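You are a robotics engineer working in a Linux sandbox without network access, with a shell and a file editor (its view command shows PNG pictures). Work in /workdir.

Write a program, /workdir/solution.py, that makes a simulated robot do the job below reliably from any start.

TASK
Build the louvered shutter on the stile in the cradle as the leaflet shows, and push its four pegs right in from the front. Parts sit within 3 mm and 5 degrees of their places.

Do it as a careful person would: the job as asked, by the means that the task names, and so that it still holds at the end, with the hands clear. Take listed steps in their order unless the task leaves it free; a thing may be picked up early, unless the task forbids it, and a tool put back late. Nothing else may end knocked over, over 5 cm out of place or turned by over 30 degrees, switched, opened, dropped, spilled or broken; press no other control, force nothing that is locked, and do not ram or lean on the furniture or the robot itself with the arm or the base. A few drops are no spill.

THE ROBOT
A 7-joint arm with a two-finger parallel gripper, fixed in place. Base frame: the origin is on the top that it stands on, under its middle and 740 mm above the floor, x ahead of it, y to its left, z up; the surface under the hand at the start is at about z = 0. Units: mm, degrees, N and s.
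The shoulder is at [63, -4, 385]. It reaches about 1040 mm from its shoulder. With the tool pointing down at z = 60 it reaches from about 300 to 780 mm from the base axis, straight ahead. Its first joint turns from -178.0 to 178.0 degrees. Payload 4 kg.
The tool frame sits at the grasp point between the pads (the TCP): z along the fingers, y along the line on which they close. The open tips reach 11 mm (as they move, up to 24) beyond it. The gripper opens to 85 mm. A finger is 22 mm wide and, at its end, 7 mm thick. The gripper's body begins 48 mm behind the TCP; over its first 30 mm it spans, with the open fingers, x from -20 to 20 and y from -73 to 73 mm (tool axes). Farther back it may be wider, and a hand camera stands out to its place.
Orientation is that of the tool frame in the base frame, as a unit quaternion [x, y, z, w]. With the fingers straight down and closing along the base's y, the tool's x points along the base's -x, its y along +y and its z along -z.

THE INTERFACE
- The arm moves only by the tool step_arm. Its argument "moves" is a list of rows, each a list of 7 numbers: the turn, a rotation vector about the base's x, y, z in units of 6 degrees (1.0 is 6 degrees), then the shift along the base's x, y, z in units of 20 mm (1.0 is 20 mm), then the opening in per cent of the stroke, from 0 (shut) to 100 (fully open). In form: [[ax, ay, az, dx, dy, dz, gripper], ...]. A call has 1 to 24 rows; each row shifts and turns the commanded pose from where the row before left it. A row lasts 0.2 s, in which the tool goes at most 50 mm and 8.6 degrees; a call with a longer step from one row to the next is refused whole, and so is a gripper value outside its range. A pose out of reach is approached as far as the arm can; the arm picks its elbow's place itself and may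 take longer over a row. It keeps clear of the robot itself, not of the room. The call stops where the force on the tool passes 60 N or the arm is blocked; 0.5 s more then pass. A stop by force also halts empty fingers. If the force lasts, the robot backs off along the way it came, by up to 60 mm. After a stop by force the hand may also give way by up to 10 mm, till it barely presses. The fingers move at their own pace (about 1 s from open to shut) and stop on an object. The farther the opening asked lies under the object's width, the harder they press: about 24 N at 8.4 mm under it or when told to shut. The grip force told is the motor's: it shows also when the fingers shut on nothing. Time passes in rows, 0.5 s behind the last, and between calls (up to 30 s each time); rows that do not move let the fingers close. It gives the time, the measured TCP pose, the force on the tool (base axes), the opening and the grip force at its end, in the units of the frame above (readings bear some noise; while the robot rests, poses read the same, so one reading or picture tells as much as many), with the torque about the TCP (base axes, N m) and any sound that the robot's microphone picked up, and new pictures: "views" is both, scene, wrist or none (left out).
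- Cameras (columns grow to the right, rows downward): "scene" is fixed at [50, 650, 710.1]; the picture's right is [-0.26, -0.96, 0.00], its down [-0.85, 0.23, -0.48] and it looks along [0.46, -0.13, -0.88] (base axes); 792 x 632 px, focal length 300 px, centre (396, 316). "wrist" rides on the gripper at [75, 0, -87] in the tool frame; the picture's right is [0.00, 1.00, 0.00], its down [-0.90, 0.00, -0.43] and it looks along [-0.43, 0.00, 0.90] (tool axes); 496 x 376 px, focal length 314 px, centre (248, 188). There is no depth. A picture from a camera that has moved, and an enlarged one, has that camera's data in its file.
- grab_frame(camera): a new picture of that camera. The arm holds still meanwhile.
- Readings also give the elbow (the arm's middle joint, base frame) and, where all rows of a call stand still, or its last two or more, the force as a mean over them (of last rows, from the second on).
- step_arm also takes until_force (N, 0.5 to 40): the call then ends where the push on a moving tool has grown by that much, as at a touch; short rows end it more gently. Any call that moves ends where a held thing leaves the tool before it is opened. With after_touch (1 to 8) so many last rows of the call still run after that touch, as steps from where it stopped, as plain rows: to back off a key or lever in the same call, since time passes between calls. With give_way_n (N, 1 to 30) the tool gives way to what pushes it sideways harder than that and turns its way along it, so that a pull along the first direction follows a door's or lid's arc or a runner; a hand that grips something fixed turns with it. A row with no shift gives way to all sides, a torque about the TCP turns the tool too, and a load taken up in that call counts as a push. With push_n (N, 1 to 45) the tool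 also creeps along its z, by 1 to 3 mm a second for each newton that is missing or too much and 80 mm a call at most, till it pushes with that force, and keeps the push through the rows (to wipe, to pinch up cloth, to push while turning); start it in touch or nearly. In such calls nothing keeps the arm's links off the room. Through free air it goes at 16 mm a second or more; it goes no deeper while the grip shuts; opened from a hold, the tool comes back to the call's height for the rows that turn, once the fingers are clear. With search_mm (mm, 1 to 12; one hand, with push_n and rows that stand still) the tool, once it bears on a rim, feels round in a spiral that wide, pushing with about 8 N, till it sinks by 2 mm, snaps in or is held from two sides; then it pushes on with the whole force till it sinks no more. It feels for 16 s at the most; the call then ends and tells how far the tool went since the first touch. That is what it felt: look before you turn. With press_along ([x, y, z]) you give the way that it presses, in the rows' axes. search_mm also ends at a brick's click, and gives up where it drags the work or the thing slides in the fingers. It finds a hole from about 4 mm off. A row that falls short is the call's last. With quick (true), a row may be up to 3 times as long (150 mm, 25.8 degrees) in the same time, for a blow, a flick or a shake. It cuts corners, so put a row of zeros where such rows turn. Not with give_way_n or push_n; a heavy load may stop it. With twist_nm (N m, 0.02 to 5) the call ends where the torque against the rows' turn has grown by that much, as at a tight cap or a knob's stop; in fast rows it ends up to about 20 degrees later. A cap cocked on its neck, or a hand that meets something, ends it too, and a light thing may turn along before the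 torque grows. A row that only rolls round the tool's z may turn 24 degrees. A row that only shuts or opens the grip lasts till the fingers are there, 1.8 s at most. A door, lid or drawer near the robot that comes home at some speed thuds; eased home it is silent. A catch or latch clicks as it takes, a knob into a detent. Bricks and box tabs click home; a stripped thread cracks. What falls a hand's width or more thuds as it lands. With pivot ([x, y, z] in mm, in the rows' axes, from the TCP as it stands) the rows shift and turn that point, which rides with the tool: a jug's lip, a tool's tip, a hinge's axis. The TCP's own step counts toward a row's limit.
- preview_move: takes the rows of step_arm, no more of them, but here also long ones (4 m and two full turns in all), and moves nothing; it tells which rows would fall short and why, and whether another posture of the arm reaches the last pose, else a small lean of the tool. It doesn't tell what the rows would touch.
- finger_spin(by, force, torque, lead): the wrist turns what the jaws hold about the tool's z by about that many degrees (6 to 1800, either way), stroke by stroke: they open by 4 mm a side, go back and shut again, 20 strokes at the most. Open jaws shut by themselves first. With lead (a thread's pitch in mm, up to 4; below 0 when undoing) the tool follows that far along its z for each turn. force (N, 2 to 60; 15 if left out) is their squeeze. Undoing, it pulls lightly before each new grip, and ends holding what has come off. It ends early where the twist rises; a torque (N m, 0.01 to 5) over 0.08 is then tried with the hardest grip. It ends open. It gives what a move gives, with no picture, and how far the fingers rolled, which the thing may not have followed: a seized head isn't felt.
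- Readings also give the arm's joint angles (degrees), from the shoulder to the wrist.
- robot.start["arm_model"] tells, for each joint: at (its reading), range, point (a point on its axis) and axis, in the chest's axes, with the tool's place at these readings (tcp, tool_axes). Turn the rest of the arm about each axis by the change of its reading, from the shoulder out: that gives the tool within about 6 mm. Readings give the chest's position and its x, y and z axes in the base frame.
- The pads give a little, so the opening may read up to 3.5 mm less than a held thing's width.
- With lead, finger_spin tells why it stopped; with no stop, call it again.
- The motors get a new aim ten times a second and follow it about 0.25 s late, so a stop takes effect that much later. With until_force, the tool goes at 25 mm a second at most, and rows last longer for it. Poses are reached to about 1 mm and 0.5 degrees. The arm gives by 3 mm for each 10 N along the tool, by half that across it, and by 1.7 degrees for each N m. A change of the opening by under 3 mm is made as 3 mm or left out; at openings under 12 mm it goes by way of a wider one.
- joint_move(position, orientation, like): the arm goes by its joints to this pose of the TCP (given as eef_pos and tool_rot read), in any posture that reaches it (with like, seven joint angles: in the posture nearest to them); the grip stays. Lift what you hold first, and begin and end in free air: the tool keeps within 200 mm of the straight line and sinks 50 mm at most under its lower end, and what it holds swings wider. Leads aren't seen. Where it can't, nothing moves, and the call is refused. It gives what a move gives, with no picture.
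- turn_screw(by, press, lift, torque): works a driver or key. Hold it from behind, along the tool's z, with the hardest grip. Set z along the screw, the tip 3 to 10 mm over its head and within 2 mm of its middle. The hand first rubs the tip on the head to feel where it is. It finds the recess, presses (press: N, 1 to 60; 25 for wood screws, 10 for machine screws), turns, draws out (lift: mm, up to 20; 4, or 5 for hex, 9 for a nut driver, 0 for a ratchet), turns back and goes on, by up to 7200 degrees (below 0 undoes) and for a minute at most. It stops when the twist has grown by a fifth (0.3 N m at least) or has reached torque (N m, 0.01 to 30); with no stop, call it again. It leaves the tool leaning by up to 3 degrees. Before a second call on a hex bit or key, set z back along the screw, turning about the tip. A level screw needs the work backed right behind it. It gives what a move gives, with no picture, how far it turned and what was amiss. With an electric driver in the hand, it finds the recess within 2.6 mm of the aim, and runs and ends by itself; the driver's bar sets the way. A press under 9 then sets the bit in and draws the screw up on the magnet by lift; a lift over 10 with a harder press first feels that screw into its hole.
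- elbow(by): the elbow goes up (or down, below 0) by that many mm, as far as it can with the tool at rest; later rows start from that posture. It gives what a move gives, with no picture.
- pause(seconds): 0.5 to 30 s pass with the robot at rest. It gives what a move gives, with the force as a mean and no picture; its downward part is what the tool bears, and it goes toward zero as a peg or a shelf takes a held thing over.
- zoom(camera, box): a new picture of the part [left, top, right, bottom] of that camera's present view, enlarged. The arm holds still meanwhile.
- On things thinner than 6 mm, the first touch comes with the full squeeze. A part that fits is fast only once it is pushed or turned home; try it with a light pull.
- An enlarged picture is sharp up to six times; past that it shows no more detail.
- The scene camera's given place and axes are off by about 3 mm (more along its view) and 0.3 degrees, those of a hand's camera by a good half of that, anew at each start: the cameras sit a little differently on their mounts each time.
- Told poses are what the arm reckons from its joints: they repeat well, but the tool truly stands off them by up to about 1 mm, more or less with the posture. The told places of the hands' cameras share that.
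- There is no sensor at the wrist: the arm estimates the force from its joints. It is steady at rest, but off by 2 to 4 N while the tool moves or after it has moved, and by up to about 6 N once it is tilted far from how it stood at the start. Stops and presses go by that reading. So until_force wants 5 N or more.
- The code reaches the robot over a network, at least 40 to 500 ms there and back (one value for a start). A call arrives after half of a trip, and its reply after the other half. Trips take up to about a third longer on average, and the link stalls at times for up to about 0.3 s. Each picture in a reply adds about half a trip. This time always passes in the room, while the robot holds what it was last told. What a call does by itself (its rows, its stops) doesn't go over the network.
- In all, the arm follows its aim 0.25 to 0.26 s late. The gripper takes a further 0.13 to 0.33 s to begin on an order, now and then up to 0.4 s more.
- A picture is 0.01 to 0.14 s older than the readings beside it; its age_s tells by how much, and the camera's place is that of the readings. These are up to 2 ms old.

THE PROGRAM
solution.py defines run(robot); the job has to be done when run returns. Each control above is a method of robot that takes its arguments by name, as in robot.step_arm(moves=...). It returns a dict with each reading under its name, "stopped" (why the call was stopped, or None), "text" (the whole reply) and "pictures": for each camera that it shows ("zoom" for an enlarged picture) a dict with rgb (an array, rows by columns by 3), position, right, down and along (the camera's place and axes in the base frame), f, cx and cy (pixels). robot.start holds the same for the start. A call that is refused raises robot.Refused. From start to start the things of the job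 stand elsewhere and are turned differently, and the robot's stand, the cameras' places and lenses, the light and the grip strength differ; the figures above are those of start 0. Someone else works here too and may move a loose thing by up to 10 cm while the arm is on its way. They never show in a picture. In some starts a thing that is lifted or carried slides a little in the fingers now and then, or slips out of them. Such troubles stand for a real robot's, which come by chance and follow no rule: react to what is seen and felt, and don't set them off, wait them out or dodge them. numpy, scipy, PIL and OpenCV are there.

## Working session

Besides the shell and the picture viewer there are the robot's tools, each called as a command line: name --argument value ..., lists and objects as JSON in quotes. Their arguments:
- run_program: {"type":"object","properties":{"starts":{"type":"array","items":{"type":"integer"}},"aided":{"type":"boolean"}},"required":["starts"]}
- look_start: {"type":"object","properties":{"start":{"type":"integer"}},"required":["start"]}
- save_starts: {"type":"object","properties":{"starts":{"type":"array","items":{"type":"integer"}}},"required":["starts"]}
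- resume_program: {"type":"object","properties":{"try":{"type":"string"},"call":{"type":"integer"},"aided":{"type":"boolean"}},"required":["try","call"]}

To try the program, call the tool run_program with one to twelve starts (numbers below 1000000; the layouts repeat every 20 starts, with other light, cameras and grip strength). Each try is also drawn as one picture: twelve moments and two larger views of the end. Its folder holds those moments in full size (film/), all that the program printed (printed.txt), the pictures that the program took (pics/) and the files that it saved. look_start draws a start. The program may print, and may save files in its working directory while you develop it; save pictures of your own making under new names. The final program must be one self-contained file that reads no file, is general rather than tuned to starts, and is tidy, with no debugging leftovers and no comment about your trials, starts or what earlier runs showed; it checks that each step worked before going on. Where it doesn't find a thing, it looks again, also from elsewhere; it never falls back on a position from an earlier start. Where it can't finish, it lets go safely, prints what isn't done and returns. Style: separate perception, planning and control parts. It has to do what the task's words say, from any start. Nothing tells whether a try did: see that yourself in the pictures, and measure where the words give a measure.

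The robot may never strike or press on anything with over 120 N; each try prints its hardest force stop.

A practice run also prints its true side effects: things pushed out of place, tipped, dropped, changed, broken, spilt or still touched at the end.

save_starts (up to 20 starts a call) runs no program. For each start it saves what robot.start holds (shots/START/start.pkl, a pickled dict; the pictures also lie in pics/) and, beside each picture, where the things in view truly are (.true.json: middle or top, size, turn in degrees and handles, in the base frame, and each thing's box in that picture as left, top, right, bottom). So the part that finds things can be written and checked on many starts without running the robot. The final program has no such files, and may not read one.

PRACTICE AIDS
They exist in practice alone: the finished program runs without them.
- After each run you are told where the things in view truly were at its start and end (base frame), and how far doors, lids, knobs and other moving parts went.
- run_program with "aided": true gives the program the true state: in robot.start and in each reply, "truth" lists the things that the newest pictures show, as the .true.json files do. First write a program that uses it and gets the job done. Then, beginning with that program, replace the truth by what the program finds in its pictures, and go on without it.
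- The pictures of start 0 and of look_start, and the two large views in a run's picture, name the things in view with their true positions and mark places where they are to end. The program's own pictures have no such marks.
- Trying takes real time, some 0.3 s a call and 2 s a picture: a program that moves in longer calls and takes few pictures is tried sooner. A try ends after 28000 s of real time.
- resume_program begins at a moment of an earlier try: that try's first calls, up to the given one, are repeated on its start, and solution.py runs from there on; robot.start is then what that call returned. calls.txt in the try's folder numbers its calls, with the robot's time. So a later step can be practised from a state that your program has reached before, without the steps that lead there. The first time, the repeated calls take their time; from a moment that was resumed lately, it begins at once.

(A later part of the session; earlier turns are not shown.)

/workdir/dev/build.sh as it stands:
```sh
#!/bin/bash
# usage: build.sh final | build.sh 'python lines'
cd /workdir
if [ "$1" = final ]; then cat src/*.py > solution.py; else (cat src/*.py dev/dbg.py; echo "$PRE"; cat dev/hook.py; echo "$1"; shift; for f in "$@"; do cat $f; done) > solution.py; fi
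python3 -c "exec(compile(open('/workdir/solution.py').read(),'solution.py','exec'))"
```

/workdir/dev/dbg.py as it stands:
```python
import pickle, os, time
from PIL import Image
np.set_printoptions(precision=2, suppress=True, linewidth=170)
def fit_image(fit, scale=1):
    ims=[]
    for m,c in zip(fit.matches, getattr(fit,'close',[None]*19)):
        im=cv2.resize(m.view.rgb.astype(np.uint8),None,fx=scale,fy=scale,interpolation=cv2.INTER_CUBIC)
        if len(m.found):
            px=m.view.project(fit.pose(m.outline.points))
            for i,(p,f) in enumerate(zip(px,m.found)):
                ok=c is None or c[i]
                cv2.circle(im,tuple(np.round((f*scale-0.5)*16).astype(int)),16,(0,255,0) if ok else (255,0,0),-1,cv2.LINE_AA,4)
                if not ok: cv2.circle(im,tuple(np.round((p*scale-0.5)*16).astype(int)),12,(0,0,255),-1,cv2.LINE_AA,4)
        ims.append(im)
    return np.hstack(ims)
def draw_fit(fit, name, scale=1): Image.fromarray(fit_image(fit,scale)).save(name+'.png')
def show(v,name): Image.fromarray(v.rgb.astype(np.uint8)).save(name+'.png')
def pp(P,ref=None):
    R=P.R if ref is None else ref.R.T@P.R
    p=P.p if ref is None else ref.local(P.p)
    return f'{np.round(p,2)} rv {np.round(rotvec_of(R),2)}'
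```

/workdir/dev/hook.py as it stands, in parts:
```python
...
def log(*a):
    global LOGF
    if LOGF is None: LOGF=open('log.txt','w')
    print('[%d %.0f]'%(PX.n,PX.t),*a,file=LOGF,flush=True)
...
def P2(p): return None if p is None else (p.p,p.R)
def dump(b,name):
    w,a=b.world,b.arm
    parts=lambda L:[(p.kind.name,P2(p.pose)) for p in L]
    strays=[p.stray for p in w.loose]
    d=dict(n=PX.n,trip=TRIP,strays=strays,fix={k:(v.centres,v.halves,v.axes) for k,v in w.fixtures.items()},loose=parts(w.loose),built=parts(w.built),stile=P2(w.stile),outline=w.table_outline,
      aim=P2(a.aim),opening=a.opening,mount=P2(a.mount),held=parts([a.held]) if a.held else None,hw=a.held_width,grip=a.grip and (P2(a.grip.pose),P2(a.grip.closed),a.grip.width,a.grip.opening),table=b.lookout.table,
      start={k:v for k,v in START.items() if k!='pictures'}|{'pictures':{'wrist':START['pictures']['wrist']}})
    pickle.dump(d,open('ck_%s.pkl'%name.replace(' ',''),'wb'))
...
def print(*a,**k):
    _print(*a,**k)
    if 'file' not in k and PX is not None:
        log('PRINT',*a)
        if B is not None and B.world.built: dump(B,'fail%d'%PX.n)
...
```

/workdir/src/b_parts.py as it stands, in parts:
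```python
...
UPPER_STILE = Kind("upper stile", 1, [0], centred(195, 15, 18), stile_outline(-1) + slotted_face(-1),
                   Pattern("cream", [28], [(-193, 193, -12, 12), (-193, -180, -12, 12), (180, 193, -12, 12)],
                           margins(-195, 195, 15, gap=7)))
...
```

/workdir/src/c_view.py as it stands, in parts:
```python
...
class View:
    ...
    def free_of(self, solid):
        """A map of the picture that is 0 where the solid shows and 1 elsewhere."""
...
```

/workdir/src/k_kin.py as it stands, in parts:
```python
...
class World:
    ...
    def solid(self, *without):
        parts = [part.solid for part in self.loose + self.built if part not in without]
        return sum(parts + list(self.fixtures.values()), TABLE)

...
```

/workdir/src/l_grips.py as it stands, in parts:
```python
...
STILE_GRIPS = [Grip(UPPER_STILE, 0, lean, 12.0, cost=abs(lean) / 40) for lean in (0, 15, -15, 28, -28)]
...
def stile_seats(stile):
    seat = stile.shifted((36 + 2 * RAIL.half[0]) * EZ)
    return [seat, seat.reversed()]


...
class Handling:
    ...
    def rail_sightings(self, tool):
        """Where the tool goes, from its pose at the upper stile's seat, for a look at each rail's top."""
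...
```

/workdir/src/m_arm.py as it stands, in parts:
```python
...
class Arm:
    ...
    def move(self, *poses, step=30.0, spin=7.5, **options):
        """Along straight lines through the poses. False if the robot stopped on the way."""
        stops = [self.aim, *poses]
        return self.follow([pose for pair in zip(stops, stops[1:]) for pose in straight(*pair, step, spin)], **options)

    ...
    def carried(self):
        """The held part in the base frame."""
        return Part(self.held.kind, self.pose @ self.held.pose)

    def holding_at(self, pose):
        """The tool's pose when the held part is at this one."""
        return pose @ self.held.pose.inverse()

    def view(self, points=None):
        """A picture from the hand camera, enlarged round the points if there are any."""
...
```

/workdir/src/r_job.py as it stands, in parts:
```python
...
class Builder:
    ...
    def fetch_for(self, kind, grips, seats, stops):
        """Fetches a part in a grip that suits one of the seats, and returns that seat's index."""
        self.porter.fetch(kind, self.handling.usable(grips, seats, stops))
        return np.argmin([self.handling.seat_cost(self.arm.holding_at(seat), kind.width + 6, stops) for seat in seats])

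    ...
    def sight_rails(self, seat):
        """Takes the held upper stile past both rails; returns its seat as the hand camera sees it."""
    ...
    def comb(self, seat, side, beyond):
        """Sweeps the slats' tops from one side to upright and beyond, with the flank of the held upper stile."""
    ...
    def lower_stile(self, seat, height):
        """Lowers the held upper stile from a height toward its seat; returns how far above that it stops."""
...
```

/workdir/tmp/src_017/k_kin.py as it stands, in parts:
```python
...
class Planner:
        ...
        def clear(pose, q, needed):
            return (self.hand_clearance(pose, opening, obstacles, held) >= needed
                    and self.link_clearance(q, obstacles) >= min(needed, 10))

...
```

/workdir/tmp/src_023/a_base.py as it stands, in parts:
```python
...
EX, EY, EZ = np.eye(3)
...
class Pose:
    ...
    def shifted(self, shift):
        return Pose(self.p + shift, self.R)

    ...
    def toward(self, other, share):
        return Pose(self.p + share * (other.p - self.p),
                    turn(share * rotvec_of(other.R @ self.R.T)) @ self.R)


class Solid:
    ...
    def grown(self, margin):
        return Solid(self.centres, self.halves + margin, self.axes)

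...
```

run_program --starts '[21,24,27,37,25,26,28,29]'

```text
start 21: the program ran to its end; ended at 1246 s after 587 calls; force stops 0; side effects: none; picture: runs/027_start21/film.png
truly, at the start (base frame, mm): upper shutter stile middle [10.0, -273.0, 18.0], turned 128.0 degrees; tenoned shutter rail middle [694.0, 165.0, 15.0], turned 40.0 degrees; tenoned shutter rail middle [751.0, 241.0, 15.0], turned 53.0 degrees; louver slat middle [227.0, -310.0, 15.0], turned 45.0 degrees; louver slat middle [269.0, -239.0, 15.0], turned 46.0 degrees; louver slat middle [317.0, -204.0, 15.0], turned 45.0 degrees; louver slat middle [340.0, -150.0, 15.0], turned 45.0 degrees; louver slat middle [411.0, -132.0, 15.0], turned 43.0 degrees; louver slat middle [448.0, -83.0, 15.0], turned 45.0 degrees; louver slat middle [479.0, -32.0, 15.0], turned 46.0 degrees; louver slat middle [540.0, -2.0, 15.0], turned 42.0 degrees; louver slat middle [572.0, 47.0, 15.0], turned 42.0 degrees; louver slat middle [641.0, 107.0, 15.0], turned 51.0 degrees; square walnut peg middle [548.0, 203.0, 8.0], turned -145.0 degrees; square walnut peg middle [547.0, 300.0, 8.0], turned 25.0 degrees; square walnut peg middle [605.0, 267.0, 8.0], turned 39.0 degrees
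truly, at the end (base frame, mm): upper shutter stile middle [336.0, 31.0, 196.0], turned -135.0 degrees; tenoned shutter rail middle [458.0, 153.0, 116.0], turned 45.0 degrees; tenoned shutter rail middle [214.0, -90.0, 116.0], turned 45.0 degrees; louver slat middle [244.0, -61.0, 116.0], turned -100.0 degrees; louver slat middle [265.0, -40.0, 116.0], turned -100.0 degrees; louver slat middle [285.0, -20.0, 116.0], turned -100.0 degrees; louver slat middle [306.0, 1.0, 116.0], turned -100.0 degrees; louver slat middle [326.0, 22.0, 116.0], turned -100.0 degrees; louver slat middle [346.0, 42.0, 116.0], turned -100.0 degrees; louver slat middle [428.0, 124.0, 116.0], turned -100.0 degrees; louver slat middle [367.0, 63.0, 116.0], turned -100.0 degrees; louver slat middle [388.0, 83.0, 116.0], turned -100.0 degrees; louver slat middle [408.0, 104.0, 116.0], turned -100.0 degrees; square walnut peg middle [222.0, -98.0, 195.0], turned 45.0 degrees; square walnut peg middle [465.0, 146.0, 37.0], turned 45.0 degrees; square walnut peg middle [222.0, -97.0, 37.0], turned 45.0 degrees
slat 4: the slat slipped out of the fingers
slat 10: the slat slipped out of the fingers
peg 3: the peg slipped out of the fingers
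calls 587 time 1246.0

start 24: the program ran to its end; ended at 1075 s after 543 calls; force stops 0; side effects: none; picture: runs/027_start24/film.png
truly, at the start (base frame, mm): upper shutter stile middle [286.0, -146.0, 18.0], turned 170.0 degrees; tenoned shutter rail middle [458.0, 601.0, 15.0], turned 102.0 degrees; tenoned shutter rail middle [478.0, 691.0, 15.0], turned 87.0 degrees; louver slat middle [396.0, -47.0, 12.0], turned 87.0 degrees; louver slat middle [479.0, 20.0, 15.0], turned 100.0 degrees; louver slat middle [468.0, 80.0, 15.0], turned 90.0 degrees; louver slat middle [490.0, 144.0, 15.0], turned 94.0 degrees; louver slat middle [476.0, 203.0, 15.0], turned 90.0 degrees; louver slat middle [489.0, 252.0, 15.0], turned 89.0 degrees; louver slat middle [476.0, 324.0, 15.0], turned 85.0 degrees; louver slat middle [468.0, 380.0, 15.0], turned 90.0 degrees; louver slat middle [467.0, 435.0, 15.0], turned 90.0 degrees; louver slat middle [472.0, 498.0, 15.0], turned 91.0 degrees; square walnut peg middle [226.0, 433.0, 8.0], turned -69.0 degrees; square walnut peg middle [339.0, 493.0, 8.0], turned 99.0 degrees; square walnut peg middle [235.0, 631.0, 8.0], turned 113.0 degrees
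truly, at the end (base frame, mm): upper shutter stile middle [315.0, 260.0, 196.0], turned -90.0 degrees; tenoned shutter rail middle [315.0, 88.0, 116.0], turned 90.0 degrees; tenoned shutter rail middle [315.0, 432.0, 116.0], turned 90.0 degrees; louver slat middle [315.0, 130.0, 116.0], turned -55.0 degrees; louver slat middle [315.0, 158.0, 116.0], turned -55.0 degrees; louver slat middle [316.0, 187.0, 116.0], turned -55.0 degrees; louver slat middle [315.0, 217.0, 116.0], turned -55.0 degrees; louver slat middle [315.0, 361.0, 116.0], turned -55.0 degrees; louver slat middle [315.0, 391.0, 116.0], turned -55.0 degrees; louver slat middle [315.0, 246.0, 116.0], turned -55.0 degrees; louver slat middle [315.0, 275.0, 116.0], turned -55.0 degrees; louver slat middle [316.0, 303.0, 116.0], turned -55.0 degrees; louver slat middle [315.0, 333.0, 116.0], turned -55.0 degrees; square walnut peg middle [325.0, 88.0, 195.0], turned 90.0 degrees; square walnut peg middle [325.0, 432.0, 195.0], turned 90.0 degrees; square walnut peg middle [326.0, 432.0, 37.0], turned 90.0 degrees
calls 543 time 1075.2

start 27: the program ran to its end; ended at 1320 s after 704 calls; force stops 0; side effects: none; picture: runs/027_start27/film.png
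truly, at the start (base frame, mm): upper shutter stile middle [141.0, -212.0, 18.0], turned 159.0 degrees; tenoned shutter rail middle [272.0, 545.0, 15.0], turned 84.0 degrees; tenoned shutter rail middle [301.0, 649.0, 15.0], turned 85.0 degrees; louver slat middle [308.0, -90.0, 15.0], turned 93.0 degrees; louver slat middle [335.0, -30.0, 15.0], turned 84.0 degrees; louver slat middle [318.0, 30.0, 15.0], turned 90.0 degrees; louver slat middle [311.0, 100.0, 15.0], turned 90.0 degrees; louver slat middle [327.0, 153.0, 15.0], turned 88.0 degrees; louver slat middle [335.0, 219.0, 15.0], turned 90.0 degrees; louver slat middle [316.0, 269.0, 15.0], turned 91.0 degrees; louver slat middle [304.0, 322.0, 15.0], turned 86.0 degrees; louver slat middle [307.0, 387.0, 15.0], turned 94.0 degrees; louver slat middle [320.0, 462.0, 15.0], turned 83.0 degrees; square walnut peg middle [153.0, 473.0, 8.0], turned 103.0 degrees; square walnut peg middle [141.0, 539.0, 8.0], turned 87.0 degrees; square walnut peg middle [144.0, 607.0, 8.0], turned -40.0 degrees
truly, at the end (base frame, mm): upper shutter stile middle [165.0, 210.0, 196.0], turned -90.0 degrees; tenoned shutter rail middle [165.0, 38.0, 116.0], turned -90.0 degrees; tenoned shutter rail middle [165.0, 382.0, 116.0], turned 90.0 degrees; louver slat middle [165.0, 137.0, 116.0], turned -55.0 degrees; louver slat middle [165.0, 108.0, 116.0], turned 125.0 degrees; louver slat middle [165.0, 167.0, 116.0], turned 125.0 degrees; louver slat middle [165.0, 196.0, 116.0], turned -55.0 degrees; louver slat middle [165.0, 79.0, 116.0], turned -55.0 degrees; louver slat middle [165.0, 224.0, 116.0], turned 125.0 degrees; louver slat middle [165.0, 254.0, 116.0], turned -55.0 degrees; louver slat middle [165.0, 282.0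, 116.0], turned 125.0 degrees; louver slat middle [165.0, 312.0, 116.0], turned 125.0 degrees; louver slat middle [165.0, 341.0, 116.0], turned -55.0 degrees; square walnut peg middle [175.0, 38.0, 37.0], turned 90.0 degrees; square walnut peg middle [175.0, 382.0, 37.0], turned 90.0 degrees; square walnut peg middle [176.0, 37.0, 195.0], turned 90.0 degrees
upper stile: the upper stile does not go on
peg 1: the fingers missed the peg
calls 704 time 1320.2

start 37: the program ran to its end; ended at 986 s after 491 calls; force stops 0; side effects: none; picture: runs/027_start37/film.png
truly, at the start (base frame, mm): upper shutter stile middle [15.0, -238.0, 18.0], turned 130.0 degrees; tenoned shutter rail middle [675.0, 101.0, 15.0], turned 31.0 degrees; tenoned shutter rail middle [770.0, 199.0, 15.0], turned 50.0 degrees; louver slat middle [249.0, -371.0, 15.0], turned 43.0 degrees; louver slat middle [283.0, -327.0, 15.0], turned 42.0 degrees; louver slat middle [301.0, -258.0, 15.0], turned 47.0 degrees; louver slat middle [374.0, -241.0, 15.0], turned 44.0 degrees; louver slat middle [383.0, -176.0, 15.0], turned 44.0 degrees; louver slat middle [449.0, -147.0, 15.0], turned 41.0 degrees; louver slat middle [486.0, -105.0, 15.0], turned 43.0 degrees; louver slat middle [530.0, -52.0, 15.0], turned 43.0 degrees; louver slat middle [581.0, -20.0, 15.0], turned 46.0 degrees; louver slat middle [627.0, 23.0, 15.0], turned 48.0 degrees; square walnut peg middle [480.0, 201.0, 8.0], turned -150.0 degrees; square walnut peg middle [569.0, 189.0, 8.0], turned 61.0 degrees; square walnut peg middle [534.0, 120.0, 8.0], turned 105.0 degrees
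truly, at the end (base frame, mm): upper shutter stile middle [335.0, -39.0, 196.0], turned -135.0 degrees; tenoned shutter rail middle [214.0, -160.0, 116.0], turned 45.0 degrees; tenoned shutter rail middle [457.0, 83.0, 116.0], turned 45.0 degrees; louver slat middle [244.0, -131.0, 116.0], turned -100.0 degrees; louver slat middle [264.0, -111.0, 116.0], turned -100.0 degrees; louver slat middle [305.0, -69.0, 116.0], turned -100.0 degrees; louver slat middle [285.0, -90.0, 116.0], turned -100.0 degrees; louver slat middle [326.0, -49.0, 116.0], turned -100.0 degrees; louver slat middle [346.0, -28.0, 116.0], turned -100.0 degrees; louver slat middle [367.0, -8.0, 116.0], turned -100.0 degrees; louver slat middle [428.0, 54.0, 116.0], turned 80.0 degrees; louver slat middle [387.0, 12.0, 116.0], turned -100.0 degrees; louver slat middle [408.0, 33.0, 116.0], turned -100.0 degrees; square walnut peg middle [464.0, 76.0, 195.0], turned 45.0 degrees; square walnut peg middle [465.0, 76.0, 37.0], turned 45.0 degrees; square walnut peg middle [222.0, -167.0, 37.0], turned 45.0 degrees
calls 491 time 985.5

start 25: the program ran to its end; ended at 1116 s after 548 calls; force stops 0; side effects: none; picture: runs/027_start25/film.png
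truly, at the start (base frame, mm): upper shutter stile middle [-1.0, -242.0, 18.0], turned 142.0 degrees; tenoned shutter rail middle [660.0, 146.0, 15.0], turned 41.0 degrees; tenoned shutter rail middle [745.0, 235.0, 15.0], turned 13.0 degrees; louver slat middle [216.0, -334.0, 13.0], turned 59.0 degrees; louver slat middle [237.0, -254.0, 15.0], turned 45.0 degrees; louver slat middle [306.0, -228.0, 15.0], turned 39.0 degrees; louver slat middle [347.0, -144.0, 15.0], turned 47.0 degrees; louver slat middle [399.0, -118.0, 15.0], turned 42.0 degrees; louver slat middle [429.0, -68.0, 15.0], turned 45.0 degrees; louver slat middle [474.0, -31.0, 15.0], turned 44.0 degrees; louver slat middle [538.0, -14.0, 15.0], turned 44.0 degrees; louver slat middle [578.0, 49.0, 15.0], turned 51.0 degrees; louver slat middle [614.0, 93.0, 15.0], turned 44.0 degrees; square walnut peg middle [401.0, 242.0, 8.0], turned 69.0 degrees; square walnut peg middle [425.0, 282.0, 8.0], turned 38.0 degrees; square walnut peg middle [521.0, 220.0, 8.0], turned 67.0 degrees
truly, at the end (base frame, mm): upper shutter stile middle [336.0, 31.0, 196.0], turned -135.0 degrees; tenoned shutter rail middle [215.0, -90.0, 116.0], turned 45.0 degrees; tenoned shutter rail middle [458.0, 153.0, 116.0], turned -135.0 degrees; louver slat middle [244.0, -61.0, 116.0], turned -100.0 degrees; louver slat middle [264.0, -40.0, 116.0], turned -100.0 degrees; louver slat middle [285.0, -20.0, 116.0], turned -100.0 degrees; louver slat middle [305.0, 1.0, 116.0], turned -100.0 degrees; louver slat middle [326.0, 21.0, 116.0], turned -100.0 degrees; louver slat middle [346.0, 42.0, 116.0], turned -100.0 degrees; louver slat middle [387.0, 83.0, 116.0], turned 80.0 degrees; louver slat middle [367.0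, 62.0, 116.0], turned -100.0 degrees; louver slat middle [428.0, 124.0, 116.0], turned -100.0 degrees; louver slat middle [408.0, 103.0, 116.0], turned 80.0 degrees; square walnut peg middle [465.0, 146.0, 195.0], turned 45.0 degrees; square walnut peg middle [225.0, -100.0, 195.0], turned 47.0 degrees; square walnut peg middle [221.0, -98.0, 37.0], turned 44.0 degrees
calls 548 time 1115.7

start 26: the program ran to its end; ended at 1130 s after 552 calls; force stops 0; side effects: none; picture: runs/027_start26/film.png
truly, at the start (base frame, mm): upper shutter stile middle [42.0, -305.0, 18.0], turned 135.0 degrees; tenoned shutter rail middle [760.0, 96.0, 15.0], turned 49.0 degrees; tenoned shutter rail middle [825.0, 172.0, 15.0], turned 53.0 degrees; louver slat middle [247.0, -385.0, 3.0], turned 43.0 degrees; louver slat middle [236.0, -288.0, 10.0], turned 44.0 degrees; louver slat middle [376.0, -293.0, 15.0], turned 45.0 degrees; louver slat middle [414.0, -243.0, 15.0], turned 41.0 degrees; louver slat middle [468.0, -175.0, 15.0], turned 42.0 degrees; louver slat middle [518.0, -143.0, 15.0], turned 47.0 degrees; louver slat middle [558.0, -100.0, 15.0], turned 46.0 degrees; louver slat middle [594.0, -51.0, 15.0], turned 50.0 degrees; louver slat middle [639.0, -12.0, 15.0], turned 43.0 degrees; louver slat middle [707.0, 39.0, 15.0], turned 57.0 degrees; square walnut peg middle [544.0, 196.0, 8.0], turned -115.0 degrees; square walnut peg middle [579.0, 251.0, 8.0], turned -87.0 degrees; square walnut peg middle [614.0, 197.0, 8.0], turned -120.0 degrees
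truly, at the end (base frame, mm): upper shutter stile middle [407.0, -39.0, 196.0], turned -135.0 degrees; tenoned shutter rail middle [529.0, 83.0, 116.0], turned 45.0 degrees; tenoned shutter rail middle [285.0, -161.0, 116.0], turned 45.0 degrees; louver slat middle [356.0, -91.0, 116.0], turned -100.0 degrees; louver slat middle [315.0, -131.0, 116.0], turned -100.0 degrees; louver slat middle [335.0, -111.0, 116.0], turned -100.0 degrees; louver slat middle [376.0, -70.0, 116.0], turned 80.0 degrees; louver slat middle [417.0, -29.0, 116.0], turned 80.0 degrees; louver slat middle [397.0, -49.0, 116.0], turned -100.0 degrees; louver slat middle [438.0, -8.0, 116.0], turned 80.0 degrees; louver slat middle [458.0, 12.0, 116.0], turned 80.0 degrees; louver slat middle [479.0, 33.0, 116.0], turned 80.0 degrees; louver slat middle [499.0, 53.0, 116.0], turned -100.0 degrees; square walnut peg middle [536.0, 75.0, 195.0], turned 45.0 degrees; square walnut peg middle [293.0, -168.0, 195.0], turned 45.0 degrees; square walnut peg middle [293.0, -168.0, 37.0], turned 45.0 degrees
calls 552 time 1130.1

start 28: the program ran to its end; ended at 978 s after 517 calls; force stops 0; side effects: none; picture: runs/027_start28/film.png
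truly, at the start (base frame, mm): upper shutter stile middle [112.0, -325.0, 18.0], turned 135.0 degrees; tenoned shutter rail middle [743.0, 104.0, 15.0], turned 58.0 degrees; tenoned shutter rail middle [826.0, 208.0, 15.0], turned 43.0 degrees; louver slat middle [257.0, -315.0, 13.0], turned 53.0 degrees; louver slat middle [333.0, -294.0, 15.0], turned 46.0 degrees; louver slat middle [403.0, -290.0, 15.0], turned 44.0 degrees; louver slat middle [440.0, -233.0, 15.0], turned 43.0 degrees; louver slat middle [464.0, -176.0, 15.0], turned 40.0 degrees; louver slat middle [525.0, -152.0, 15.0], turned 48.0 degrees; louver slat middle [561.0, -107.0, 15.0], turned 45.0 degrees; louver slat middle [581.0, -51.0, 15.0], turned 43.0 degrees; louver slat middle [639.0, -20.0, 15.0], turned 44.0 degrees; louver slat middle [674.0, 37.0, 15.0], turned 33.0 degrees; square walnut peg middle [595.0, 163.0, 8.0], turned -46.0 degrees; square walnut peg middle [629.0, 207.0, 8.0], turned 41.0 degrees; square walnut peg middle [683.0, 280.0, 8.0], turned 49.0 degrees
truly, at the end (base frame, mm): upper shutter stile middle [406.0, -39.0, 196.0], turned -135.0 degrees; tenoned shutter rail middle [285.0, -161.0, 116.0], turned 45.0 degrees; tenoned shutter rail middle [528.0, 83.0, 116.0], turned 45.0 degrees; louver slat middle [499.0, 53.0, 116.0], turned -100.0 degrees; louver slat middle [335.0, -111.0, 116.0], turned -100.0 degrees; louver slat middle [314.0, -131.0, 116.0], turned -100.0 degrees; louver slat middle [355.0, -91.0, 116.0], turned -100.0 degrees; louver slat middle [376.0, -70.0, 116.0], turned -100.0 degrees; louver slat middle [396.0, -49.0, 116.0], turned -100.0 degrees; louver slat middle [416.0, -29.0, 116.0], turned -100.0 degrees; louver slat middle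 [437.0, -8.0, 116.0], turned -100.0 degrees; louver slat middle [458.0, 12.0, 116.0], turned -100.0 degrees; louver slat middle [478.0, 33.0, 116.0], turned 80.0 degrees; square walnut peg middle [535.0, 75.0, 37.0], turned 44.0 degrees; square walnut peg middle [293.0, -169.0, 37.0], turned 45.0 degrees; square walnut peg middle [292.0, -168.0, 195.0], turned 45.0 degrees
calls 517 time 978.0

start 29: the program ran to its end; ended at 965 s after 509 calls; force stops 0; side effects: none; picture: runs/027_start29/film.png
truly, at the start (base frame, mm): upper shutter stile middle [289.0, -178.0, 18.0], turned -178.0 degrees; tenoned shutter rail middle [436.0, 596.0, 15.0], turned 96.0 degrees; tenoned shutter rail middle [474.0, 707.0, 15.0], turned 101.0 degrees; louver slat middle [437.0, -105.0, 3.0], turned 85.0 degrees; louver slat middle [405.0, 9.0, 13.0], turned 96.0 degrees; louver slat middle [450.0, 84.0, 15.0], turned 85.0 degrees; louver slat middle [453.0, 145.0, 15.0], turned 94.0 degrees; louver slat middle [453.0, 203.0, 15.0], turned 90.0 degrees; louver slat middle [459.0, 265.0, 15.0], turned 85.0 degrees; louver slat middle [468.0, 320.0, 15.0], turned 89.0 degrees; louver slat middle [472.0, 379.0, 15.0], turned 94.0 degrees; louver slat middle [480.0, 433.0, 15.0], turned 91.0 degrees; louver slat middle [455.0, 494.0, 15.0], turned 89.0 degrees; square walnut peg middle [214.0, 399.0, 8.0], turned 122.0 degrees; square walnut peg middle [322.0, 499.0, 8.0], turned 110.0 degrees; square walnut peg middle [264.0, 546.0, 8.0], turned 95.0 degrees
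truly, at the end (base frame, mm): upper shutter stile middle [315.0, 260.0, 196.0], turned -90.0 degrees; tenoned shutter rail middle [314.0, 432.0, 116.0], turned 90.0 degrees; tenoned shutter rail middle [315.0, 88.0, 116.0], turned 90.0 degrees; louver slat middle [315.0, 391.0, 116.0], turned -55.0 degrees; louver slat middle [315.0, 158.0, 116.0], turned -55.0 degrees; louver slat middle [315.0, 129.0, 116.0], turned -55.0 degrees; louver slat middle [315.0, 187.0, 116.0], turned -55.0 degrees; louver slat middle [315.0, 217.0, 116.0], turned -55.0 degrees; louver slat middle [315.0, 275.0, 116.0], turned 125.0 degrees; louver slat middle [315.0, 246.0, 116.0], turned -55.0 degrees; louver slat middle [315.0, 332.0, 116.0], turned -55.0 degrees; louver slat middle [315.0, 303.0, 116.0], turned 125.0 degrees; louver slat middle [315.0, 362.0, 116.0], turned 125.0 degrees; square walnut peg middle [325.0, 432.0, 195.0], turned 90.0 degrees; square walnut peg middle [325.0, 88.0, 37.0], turned 90.0 degrees; square walnut peg middle [325.0, 432.0, 37.0], turned 90.0 degrees
calls 509 time 964.8
```

```bash
cd /workdir/runs; for s in 21 24 27 37 25 26 28 29; do echo -n "$s: "; grep -h "poke\|pinch\|lower_stile" 027_start$s/log.txt | awk '{printf "%s%s ", substr($3,1,2), $4}'; echo; done; awk '/===== peg 3/{f=1} f' 027_start25/log.txt | cut -c1-170 | grep -v "jm \|REFUSED" | sed 's/stopped in row \([0-9]*\).*F/r\1 F/'
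```

```text
21: lo25.8 lo25.7 lo-0.8 po0.9 po0.3 pi-0.4 pi-0.4 
24: lo-0.6 po-2.1 po-1.7 pi-0.4 pi-0.4 
27: lo12.1 lo11.9 lo11.9 lo11.5 lo11.4 lo11.5 lo25.0 lo25.5 lo21.6 lo22.1 lo22.3 lo20.2 lo21.6 lo26.1 lo28.7 lo28.7 lo28.6 lo28.9 lo28.5 lo28.4 lo0.6 po-1.6 po-1.4 pi-0.4 pi-0.4 
37: lo-0.0 po-1.0 po-1.7 pi-0.4 pi-0.4 
25: lo-0.7 po0.6 po-0.1 pi-0.3 pi-0.3 
26: lo-0.3 po-2.5 po-1.6 pi-0.5 pi-0.5 
28: lo0.0 po-0.5 po-2.0 pi-0.5 pi-0.5 
29: lo0.2 po-1.6 po-1.1 pi-0.4 pi-0.4 
[463 938] ===== peg 3
[467 948] fit lying peg [ 0.22 -0.15  0.  ] rv [0.   0.   1.37] sup 0.94 end 0.93 n 85
[468 951] feel 0.6 err [-0.2 -0.2  0.4] F [ 1.7 -0.4  1.3] T [0.0, 0.28, 0.15]
[469 952] opening 0 -> 16.1 grip 38.2
[474 961] fit held peg [-0.22 -0.8  -0.05] rv [ 0.04 -0.35 -0.23] sup 0.96 end 1.00 n 45
[476 966] feel -0.8 err [ 0.2  0.3 -0.1] F [2.  0.4 0.4] T [-0.09, 0.22, 0.16]
[477 967] opening 24.1 -> 24.8 grip 0.0
[481 971] fit lying peg [-0.31 -0.16  0.  ] rv [0.  0.  0.2] sup 0.95 end 0.93 n 84
[482 974] feel 0.3 err [-0.2 -0.3  0.2] F [0.5 0.9 0.8] T [-0.08, 0.14, 0.17]
[483 976] opening 0 -> 16.1 grip 37.7
[488 985] fit held peg [0.58 0.16 0.56] rv [0.08 0.21 0.07] sup 0.89 end 0.86 n 39
[488 985] fit built upper stile [0.   0.6  0.05] rv [-0.    0.   -0.01] sup 1.00 end 1.00 n 20
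[491 990] feel 0.6 err [ 0.5 -0.2 -0.4] F [ 1.7 -2.2 -1.5] T [0.3, 0.33, 0.23]
[492 992] feel -0.0 err [ 0.4 -0.2 -0. ] F [ 3.2 -2.4 -0.8] T [0.34, 0.44, 0.19]
[493 993] opening 21.1 -> 20.8 grip 0.0
[498 1002] feel 0.3 err [-0.4 -0.  -0.1] F [0.7 0.5 1.9] T [0.01, 0.01, 0.15]
[499 1008] opening 0 -> 47.7 grip 38.4
[500 1010] opening 85.0 -> 85.2 grip 0.2
[501 1011] pinch -0.3
[501 1011] ===== peg 4
[505 1022] fit lying peg [ 0.34  0.26 -0.  ] rv [0.   0.   0.09] sup 0.94 end 0.88 n 92
[506 1025] feel 0.2 err [ 0.6  0.2 -0.3] F [0.5 0.6 0.7] T [-0.11, 0.04, 0.15]
[507 1027] opening 0 -> 16.1 grip 37.6
[514 1048] fit held peg [ 0.6  -0.73  0.68] rv [ 0.06  1.7  -0.2 ] sup 0.87 end 0.92 n 45
[516 1052] feel 0.7 err [0.3 0.2 0.5] F [1.7 0.  2. ] T [0.06, 0.15, 0.16]
[517 1054] opening 24.1 -> 24.8 grip 0.0
[521 1066] fit lying peg [-1.13 -0.09  0.  ] rv [0.   0.   0.24] sup 0.92 end 0.89 n 81
[522 1069] feel 0.1 err [-0.5  0.1  0.3] F [0.8 1.  1. ] T [-0.11, 0.12, 0.08]
[523 1070] opening 0 -> 16.1 grip 38.0
[527 1077] fit held peg [ 0.22 -0.2   0.67] rv [-0.05 -3.58 -0.05] sup 0.73 end 0.64 n 32
[527 1077] fit built upper stile [0.26 0.42 0.16] rv [-0.   -0.    0.01] sup 1.00 end 1.00 n 20
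[530 1082] feel 2.8 err [ 2.  -2.2 -0.1] F [ 5.6 -3.7 -1.3] T [-0.1, 0.28, 0.21]
[531 1084] feel 9.8 err [ 9.  -8.9  2.6] F [ 12.9 -14.9  -0.4] T [-0.34, 0.01, 0.23]
[534 1086] fit held peg [-0.22  0.4   0.15] rv [-0.03  1.19  0.22] sup 0.84 end 0.82 n 37
[534 1086] fit built upper stile [ 0.19 -0.57  0.67] rv [-0.   -0.   -0.01] sup 1.00 end 1.00 n 20
[537 1090] feel 1.3 err [1.8 0.1 1.5] F [ 3.6 -3.5  1.4] T [0.09, 0.42, 0.13]
[538 1092] feel -1.3 err [0.8 0.9 0.9] F [ 1.5 -1.  -0.6] T [-0.01, 0.28, 0.02]
[539 1094] opening 21.1 -> 20.8 grip 0.0
[543 1105] feel -0.3 err [-0.1 -0.1 -0.6] F [ 1.5 -0.2  0.5] T [0.12, 0.26, 0.1]
[544 1110] opening 0 -> 47.7 grip 38.0
[545 1112] opening 85.0 -> 84.9 grip 0.0
[546 1113] pinch -0.3
[548 1116] PRINT calls 548 time 1115.7
```

```bash
cd /workdir/runs; awk '/===== upper stile/{f=1} /===== peg 2/{f=0} f' 027_start27/log.txt | cut -c1-150 | grep -v "jm \|REFUSED\|STOP\|feel" | awk '{$1="";$2="";print}' | tr '\n' '|' | sed 's/lower_stile/ls/g; s/fit //g; s/ \+/ /g' | cut -c1-3800; echo; grep -h -A1 "check" 027_start*/log.txt | grep "fit built" | awk '{k=$5; for(i=1;i<=NF;i++) if($i=="sup") print k,$(i+1)}' | sort -k1,1 -k2,2n | awk '{a[$1]=a[$1]" "$2} END{for(k in a) print k,a[k]}'
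```

```text
 ===== upper stile| lying upper stile [-0.33 -0.35 0. ] rv [0. 0. 0.1] sup 0.92 end 0.97 n 404| opening 0 -> 30.0 grip 19.7| held upper stile [-0.07 0.3 -0.07] rv [-0.24 -0.19 0.18] sup 1.00 end 1.00 n 120| built rail [ 0.1 -0.24 -0.16] rv [ 0.04 -0. -0. ] sup 0.94 end 0.91 n 74| held upper stile [-0.04 -0. 0.4 ] rv [-0.13 0.01 -0.01] sup 1.00 end 1.00 n 120| built rail [-0.26 0.49 0.27] rv [ 0.01 -0. -0. ] sup 0.94 end 0.94 n 88| ls 12.1| ls 11.9| ls 11.9| held upper stile [-0.07 0.16 -0.35] rv [-0.12 -0.35 -0.08] sup 1.00 end 1.00 n 120| built rail [-0.32 0.17 0.05] rv [-0. -0. -0.] sup 0.92 end 0.92 n 73| held upper stile [-0.03 0.39 -0.02] rv [-0.07 -0.11 -0.07] sup 0.99 end 1.00 n 118| built rail [ 0.05 -0. -0.29] rv [ 0.02 -0. -0. ] sup 0.90 end 0.91 n 85| ls 11.5| ls 11.4| ls 11.5| held upper stile [-0.07 -0.1 -0.49] rv [-0.01 -0.1 -0.04] sup 1.00 end 1.00 n 120| built rail [-0. 0.42 -0.14] rv [-0.06 0. -0. ] sup 0.97 end 0.96 n 77| held upper stile [-0.05 -0.55 0.69] rv [ 0.26 0.05 -0.03] sup 0.99 end 1.00 n 118| built rail [ 0.14 -0.35 -0.45] rv [-0. -0. -0.] sup 0.91 end 0.89 n 86| ls 25.0| ls 25.5| ls 21.6| ls 22.1| ls 22.3| ls 20.2| ls 21.6| held upper stile [ 0.94 0.5 -0.79] rv [-0.22 -4.44 -0.41] sup 0.87 end 0.21 n 104| built rail [ 0.08 0.13 -0.22] rv [-0.02 0. 0. ] sup 0.96 end 0.96 n 73| held upper stile [-0.04 -0.2 0.36] rv [ 0.04 0.15 -0.04] sup 0.88 end 0.32 n 106| built rail [-0.28 0.51 -0.69] rv [-0. -0. 0.] sup 0.91 end 0.94 n 81| ls 26.1| ls 28.7| ls 28.7| ls 28.6| ls 28.9| ls 28.5| ls 28.4| PRINT upper stile: the upper stile does not go on| held upper stile [-0.04 0.29 -1.27] rv [-0.2 -0.35 0.59] sup 0.95 end 0.68 n 114| opening 38.0 -> 37.6 grip 0.2| lying upper stile [-2.92 -1.43 -0. ] rv [0. 0. 0.1] sup 1.00 end 1.00 n 393| opening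 0 -> 30.0 grip 20.4| held upper stile [0. 0.46 0.62] rv [-0.25 -0.44 -0.24] sup 0.95 end 1.00 n 53| built rail [ 0.03 -0.39 -0.05] rv [ 0.02 0. -0. ] sup 0.97 end 0.95 n 31| held upper stile [-0. 0.03 0.02] rv [-0.02 0.05 0.08] sup 0.98 end 1.00 n 54| built rail [-0.04 0.33 -0.46] rv [ 0.01 -0. -0. ] sup 0.94 end 0.96 n 113| ls 0.6| opening 35.0 -> 34.8 grip 0.0| check| built upper stile [-1.04 0.01 -0.09] rv [-0. -0. 0.13] sup 0.96 end 1.00 n 143| ===== peg 1| lying peg [ 0.29 -0.05 0. ] rv [ 0. 0. -0.29] sup 0.93 end 0.91 n 80| opening 0 -> 0.0 grip 16.0| opening 28.0 -> 27.9 grip 0.1| PRINT peg 1: the fingers missed the peg| lying peg [-0.01 -0.01 0.1 ] rv [-0.8 -0.46 -0.03] sup 0.94 end 0.92 n 247| stray peg [211. 453. 8.] 3 ('[210.74 452.8 8. ] rv [ -0. -0. -152.62]', array([-0.89, -0.46, 0. ]), array([0., 0., 1.]))| survey [('peg', [211.0, 453.0, 8.0])] missing []| lying peg [ 0.32 -0.04 0. ] rv [0. 0. 0.01] sup 0.93 end 0.91 n 80| opening 0 -> 16.0 grip 19.7| held peg [-1.27 0.58 0.89] rv [0.14 0.39 0.37] sup 0.95 end 1.00 n 40| built lower stile [-0.28 -0.69 0.45] rv [-0. 0. 0.01] sup 1.00 end 1.00 n 16| opening 21.0 -> 21.2 grip 0.0| poke -1.6|

slat  0.58 0.60 0.64 0.65 0.67 0.71 0.71 0.73 0.74 0.74 0.75 0.86 0.86 0.88 0.89 0.90 0.91 0.92 0.92 0.92 0.92 0.93 0.93 0.94 0.94 0.94 0.94 0.94 0.95 0.95 0.95 0.95 0.96 0.96 0.96 0.96 0.97 0.97 0.97 0.97 0.97 0.97 0.97 0.97 0.98 0.98 0.98 0.98 0.98 0.98 0.98 0.98 0.98 0.99 0.99 0.99 0.99 0.99 0.99 0.99 0.99 0.99 0.99 0.99 0.99 1.00 1.00 1.00 1.00 1.00 1.00 1.00 1.00 1.00 1.00 1.00 1.00 1.00 1.00 1.00
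rail  0.86 0.88 0.88 0.88 0.88 0.88 0.89 0.89 0.90 0.90 0.90 0.91 0.92 0.93 0.95 0.95
upper  0.93 0.96 0.99 0.99 1.00 1.00 1.00 1.00
```

```bash
cd /workdir; ls runs/027_start25/pics | grep -v json | tail -12 | tr '\n' ' '; echo; grep -n "fit held upper" runs/027_start27/log.txt | cut -c1-20 | tr '\n' ' '; python3 - <<'E'
from PIL import Image
import glob,os
def fs(r): return sorted(glob.glob(r+'/pics/*.png'),key=lambda f:int(os.path.basename(f).split('_')[0]))
a=fs('runs/027_start25')[-6:]
b=sorted(glob.glob('runs/027_start27/f*_held_upper.jpg'))[:4]
m=Image.new('RGB',(1984,1128))
for i,f in enumerate(a): m.paste(Image.open(f).resize((496,376)),(496*(i%4),376*(i//4)))
for i,f in enumerate(b): m.paste(Image.open(f),(496*i,752))
e=Image.open(sorted(glob.glob('runs/027_start25/film/*'))[-1]); m.paste(e.resize((496,376)),(992,376))
m.save('tmp/m.png')
E
```

```text
496_wrist.png 501_zoom.png 517_wrist.png 524_wrist.png 531_wrist.png 539_zoom.png 556_wrist.png 566_wrist.png 573_wrist.png 579_zoom.png 586_zoom.png 601_wrist.png 
192:[391 775] fit he 194:[393 778] fit he 209:[417 818] fit he 211:[419 820] fit he 225:[442 858] fit he 227:[444 860] fit he 258:[484 920] fit he 260:[486 922] fit he 291:[524 978] fit he 297:[542 1009] fit h 299:[544 1012] fit h 
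```

View /workdir/tmp/m.png

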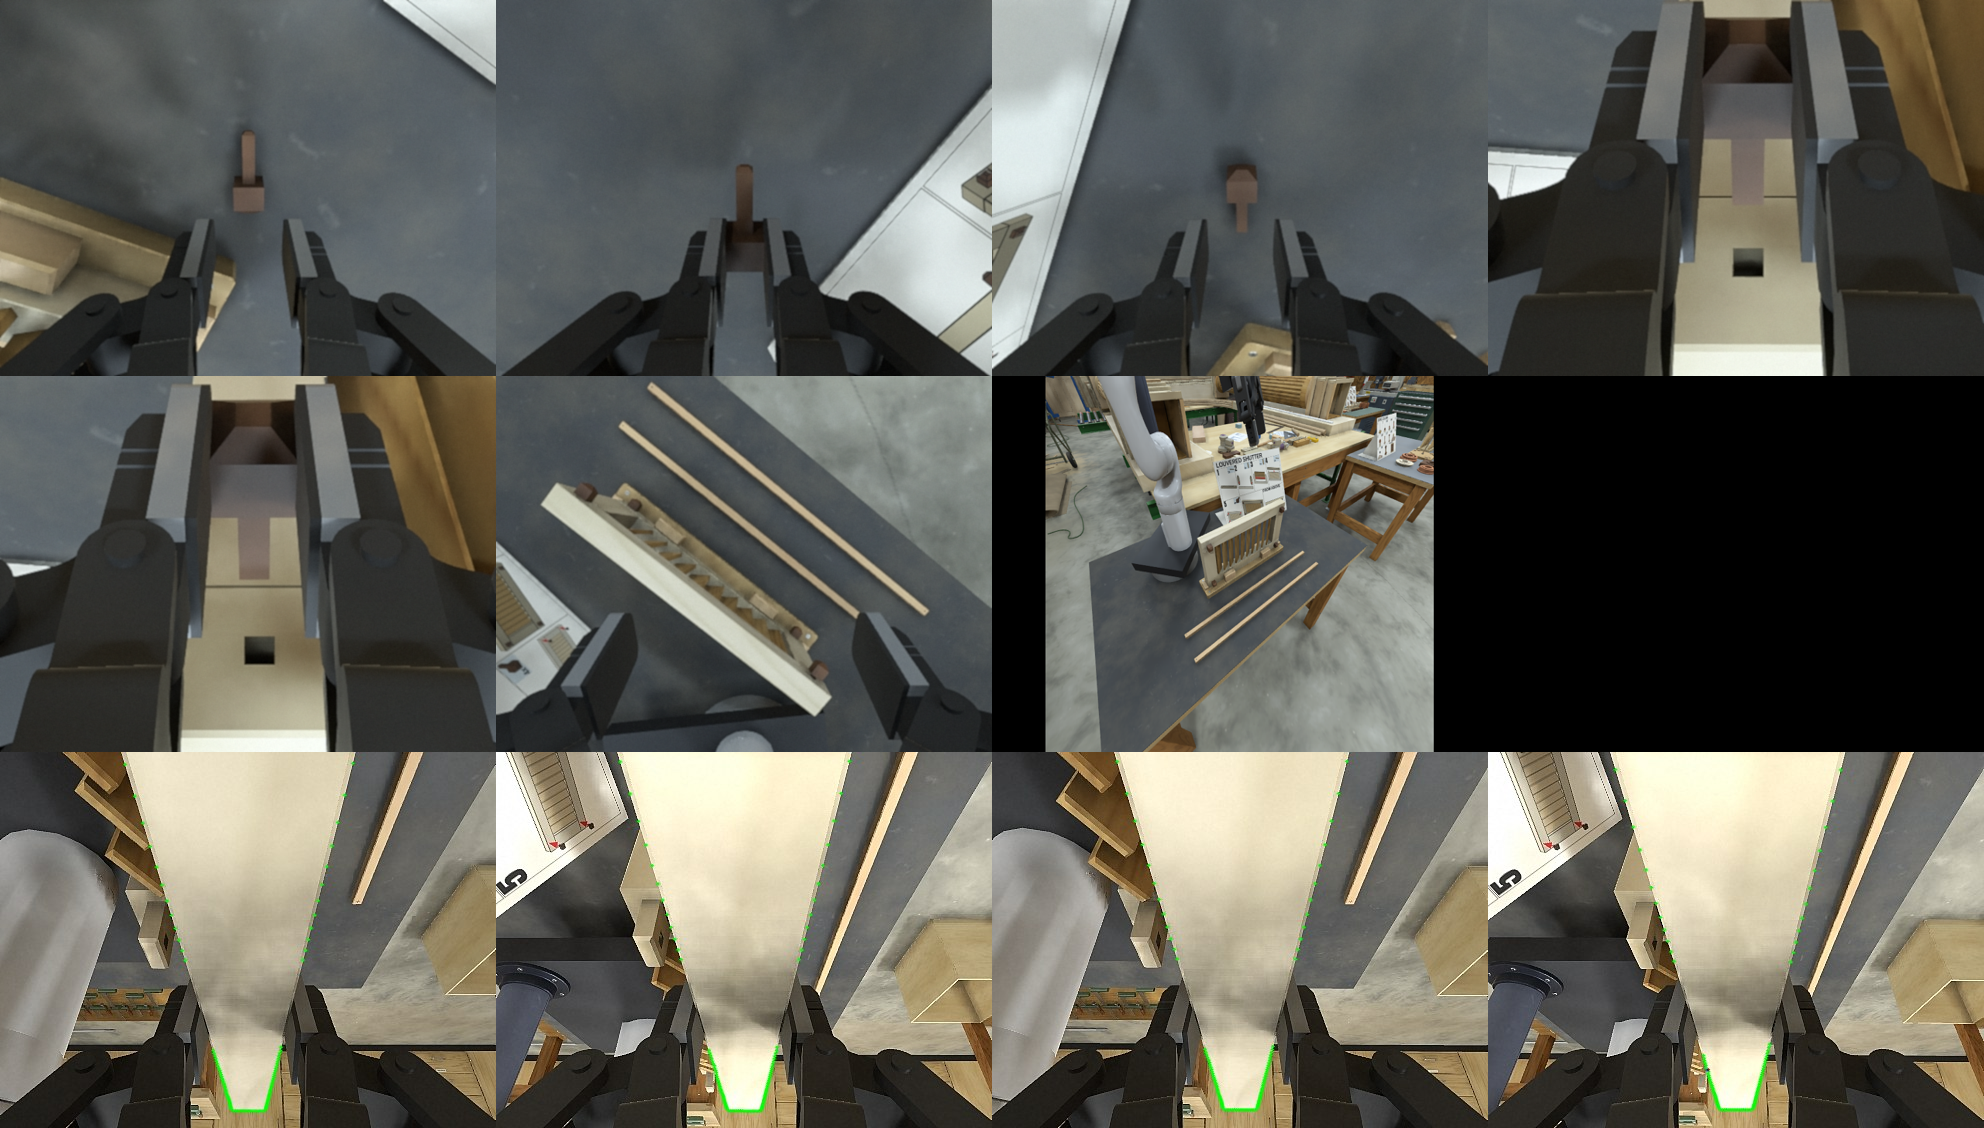

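```bash
cd /workdir; python3 -c "
import json,glob
T=json.load(open(sorted(glob.glob('shots/7/pics/*scene*.true.json'))[0])); T=T if isinstance(T,list) else T['things']; print(T[3])"; sed -n '/===== upper stile/,+12p' runs/027_start27/log.txt | cut -c1-150; grep -c REFUSED <(sed '/===== upper stile/q' runs/027_start27/log.txt); awk '$1>=374 && $1<=412' runs/027_start27/calls.txt | awk '{printf "%s:%s:%s ",$1,$2,substr($4,1,4)}'; sed -n 196,208p runs/027_start27/log.txt | sed 's/stopped in row \([0-9]*\).*F/r\1 F/'
```

```text
{'name': 'louver slat', 'centre': [308.0, -90.0, 15.0], 'size': [32.0, 6.0, 147.0], 'yaw': 93.0, 'tilt': 90, 'foot_top_z': [12.0, 18.0], 'box': [479, 415, 553, 444]}
[374 741] ===== upper stile
[385 762] fit lying upper stile [-0.33 -0.35  0.  ] rv [0.  0.  0.1] sup 0.92 end 0.97 n 404
[386 765] feel 0.3 err [-0.3 -0.3  0.4] F [ 1.8 -2.1  2.5] T [0.2, -0.08, 0.02]
[387 766] opening 0 -> 30.0 grip 19.7
[391 775] fit held upper stile [-0.07  0.3  -0.07] rv [-0.24 -0.19  0.18] sup 1.00 end 1.00 n 120
[391 775] fit built rail [ 0.1  -0.24 -0.16] rv [ 0.04 -0.   -0.  ] sup 0.94 end 0.91 n 74
[393 778] fit held upper stile [-0.04 -0.    0.4 ] rv [-0.13  0.01 -0.01] sup 1.00 end 1.00 n 120
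[393 778] fit built rail [-0.26  0.49  0.27] rv [ 0.01 -0.   -0.  ] sup 0.94 end 0.94 n 88
[402 799] STOP stopped in row 7: the force on the tool changed by as much as was asked; the commanded pose now lies on the row's line, as far along as
[403 801] STOP stopped in row 6: the force on the tool changed by as much as was asked; the commanded pose now lies on the row's line, as far along as
[404 802] STOP stopped in row 3: the force on the tool changed by as much as was asked; the commanded pose now lies on the row's line, as far along as
[404 802] feel 14.1 err [ 0.2 -0.4 15. ] F [2.2 0.1 2.6] T [0.04, 0.11, -0.14]
[404 802] lower_stile 12.1
2
374:748.0:join 375:749.7:step 376:749.8:grab 377:752.5:join 378:755.0:join 379:755.2:grab 380:757.8:join 381:760.3:join 382:762.3:step 383:762.5:grab 384:764.9:step 385:766.4:step 386:768.2:step 387:772.1:join 388:775.1:join 389:775.3:grab 390:778.4:step 391:778.6:grab 392:782.1:step 393:786.3:step 394:788.0:step 395:789.9:step 396:792.7:step 397:794.4:step 398:796.0:step 399:797.0:step 400:799.1:step 401:800.9:step 402:802.1:step 403:803.1:step 404:804.0:step 405:805.5:step 406:806.7:step 407:807.8:step 408:808.6:step 409:810.1:step 410:811.4:step 411:813.0:step 412:815.3:step [402 799] STOP r7 F [3.2, 1.1, -0.8]
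[403 801] STOP r6 F [2.2, -0.7, 2.7]
[404 802] STOP r3 F [2.2, 0.1, 2.6]
[404 802] feel 14.1 err [ 0.2 -0.4 15. ] F [2.2 0.1 2.6] T [0.04, 0.11, -0.14]
[404 802] lower_stile 12.1
[407 806] STOP r4 F [3.0, -1.4, 2.1]
[408 807] STOP r3 F [2.4, 0.9, 2.6]
[408 807] feel 13.9 err [ 0.1 -0.9 13.1] F [2.4 0.9 2.6] T [0.05, 0.13, -0.34]
[408 807] lower_stile 11.9
[411 810] STOP r4 F [2.1, -0.4, 2.5]
[412 811] STOP r3 F [0.5, -0.1, 2.5]
[412 811] feel 13.9 err [ 0.1 -0.5 13.4] F [ 0.5 -0.1  2.5] T [-0.06, -0.13, -0.18]
[412 811] lower_stile 11.9
```

```bash
cd /workdir; cat > dev/exp1.py <<'E'
def AFTER(b):
    arm,st=b.arm,b.world.stile
    seats = stile_seats(st)
    seat = seats[b.fetch_for(UPPER_STILE, STILE_GRIPS, seats, b.handling.rail_sightings)]
    def peek(tag):
        a,c=b.handling.rail_sightings(arm.holding_at(seat)); V=[]
        arm.move(arm.aim.shifted(max(0,a.p[2]+10-arm.aim.p[2])*EZ))
        for sh in (0.2,0.5,0.8):
            arm.move(a.toward(c,sh).shifted(-28*st.y+10*EZ),step=40); v=arm.view(); v.clear*=v.free_of(arm.carried.solid.grown(2)); V.append(v)
        pickle.dump([(v.rgb.astype(np.uint8),P2(v.camera),v.f,v.centre,v.clear.astype(np.uint8)) for v in V],open('peek_%s.pkl'%tag,'wb'))
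    seen=b.sight_rails(seat); peek('0')
    b.comb(seen,-1,7.5); peek('1')
    b.comb(seen,1,0.0); peek('2')
    log('fit on',b.lower_stile(seen,32)); arm.move(arm.holding_at(seat.shifted(40 * EZ)), step=6); peek('3')
    b.comb(seen,1,7.5); peek('4')
    b.comb(seen,-1,0.0); peek('5')
    log('fit on',b.lower_stile(seen,32))
E
dev/build.sh "RESUME=('/workdir/runs/027_start27/ck_upperstile.pkl','upper stile'); UNTIL='upper stile'" dev/exp1.py; sed -n 371,374p runs/027_start27/calls.txt
```

```text
371 741.1 s step_arm
372 741.3 s grab_frame
373 744.8 s joint_move
374 748.0 s joint_move
```

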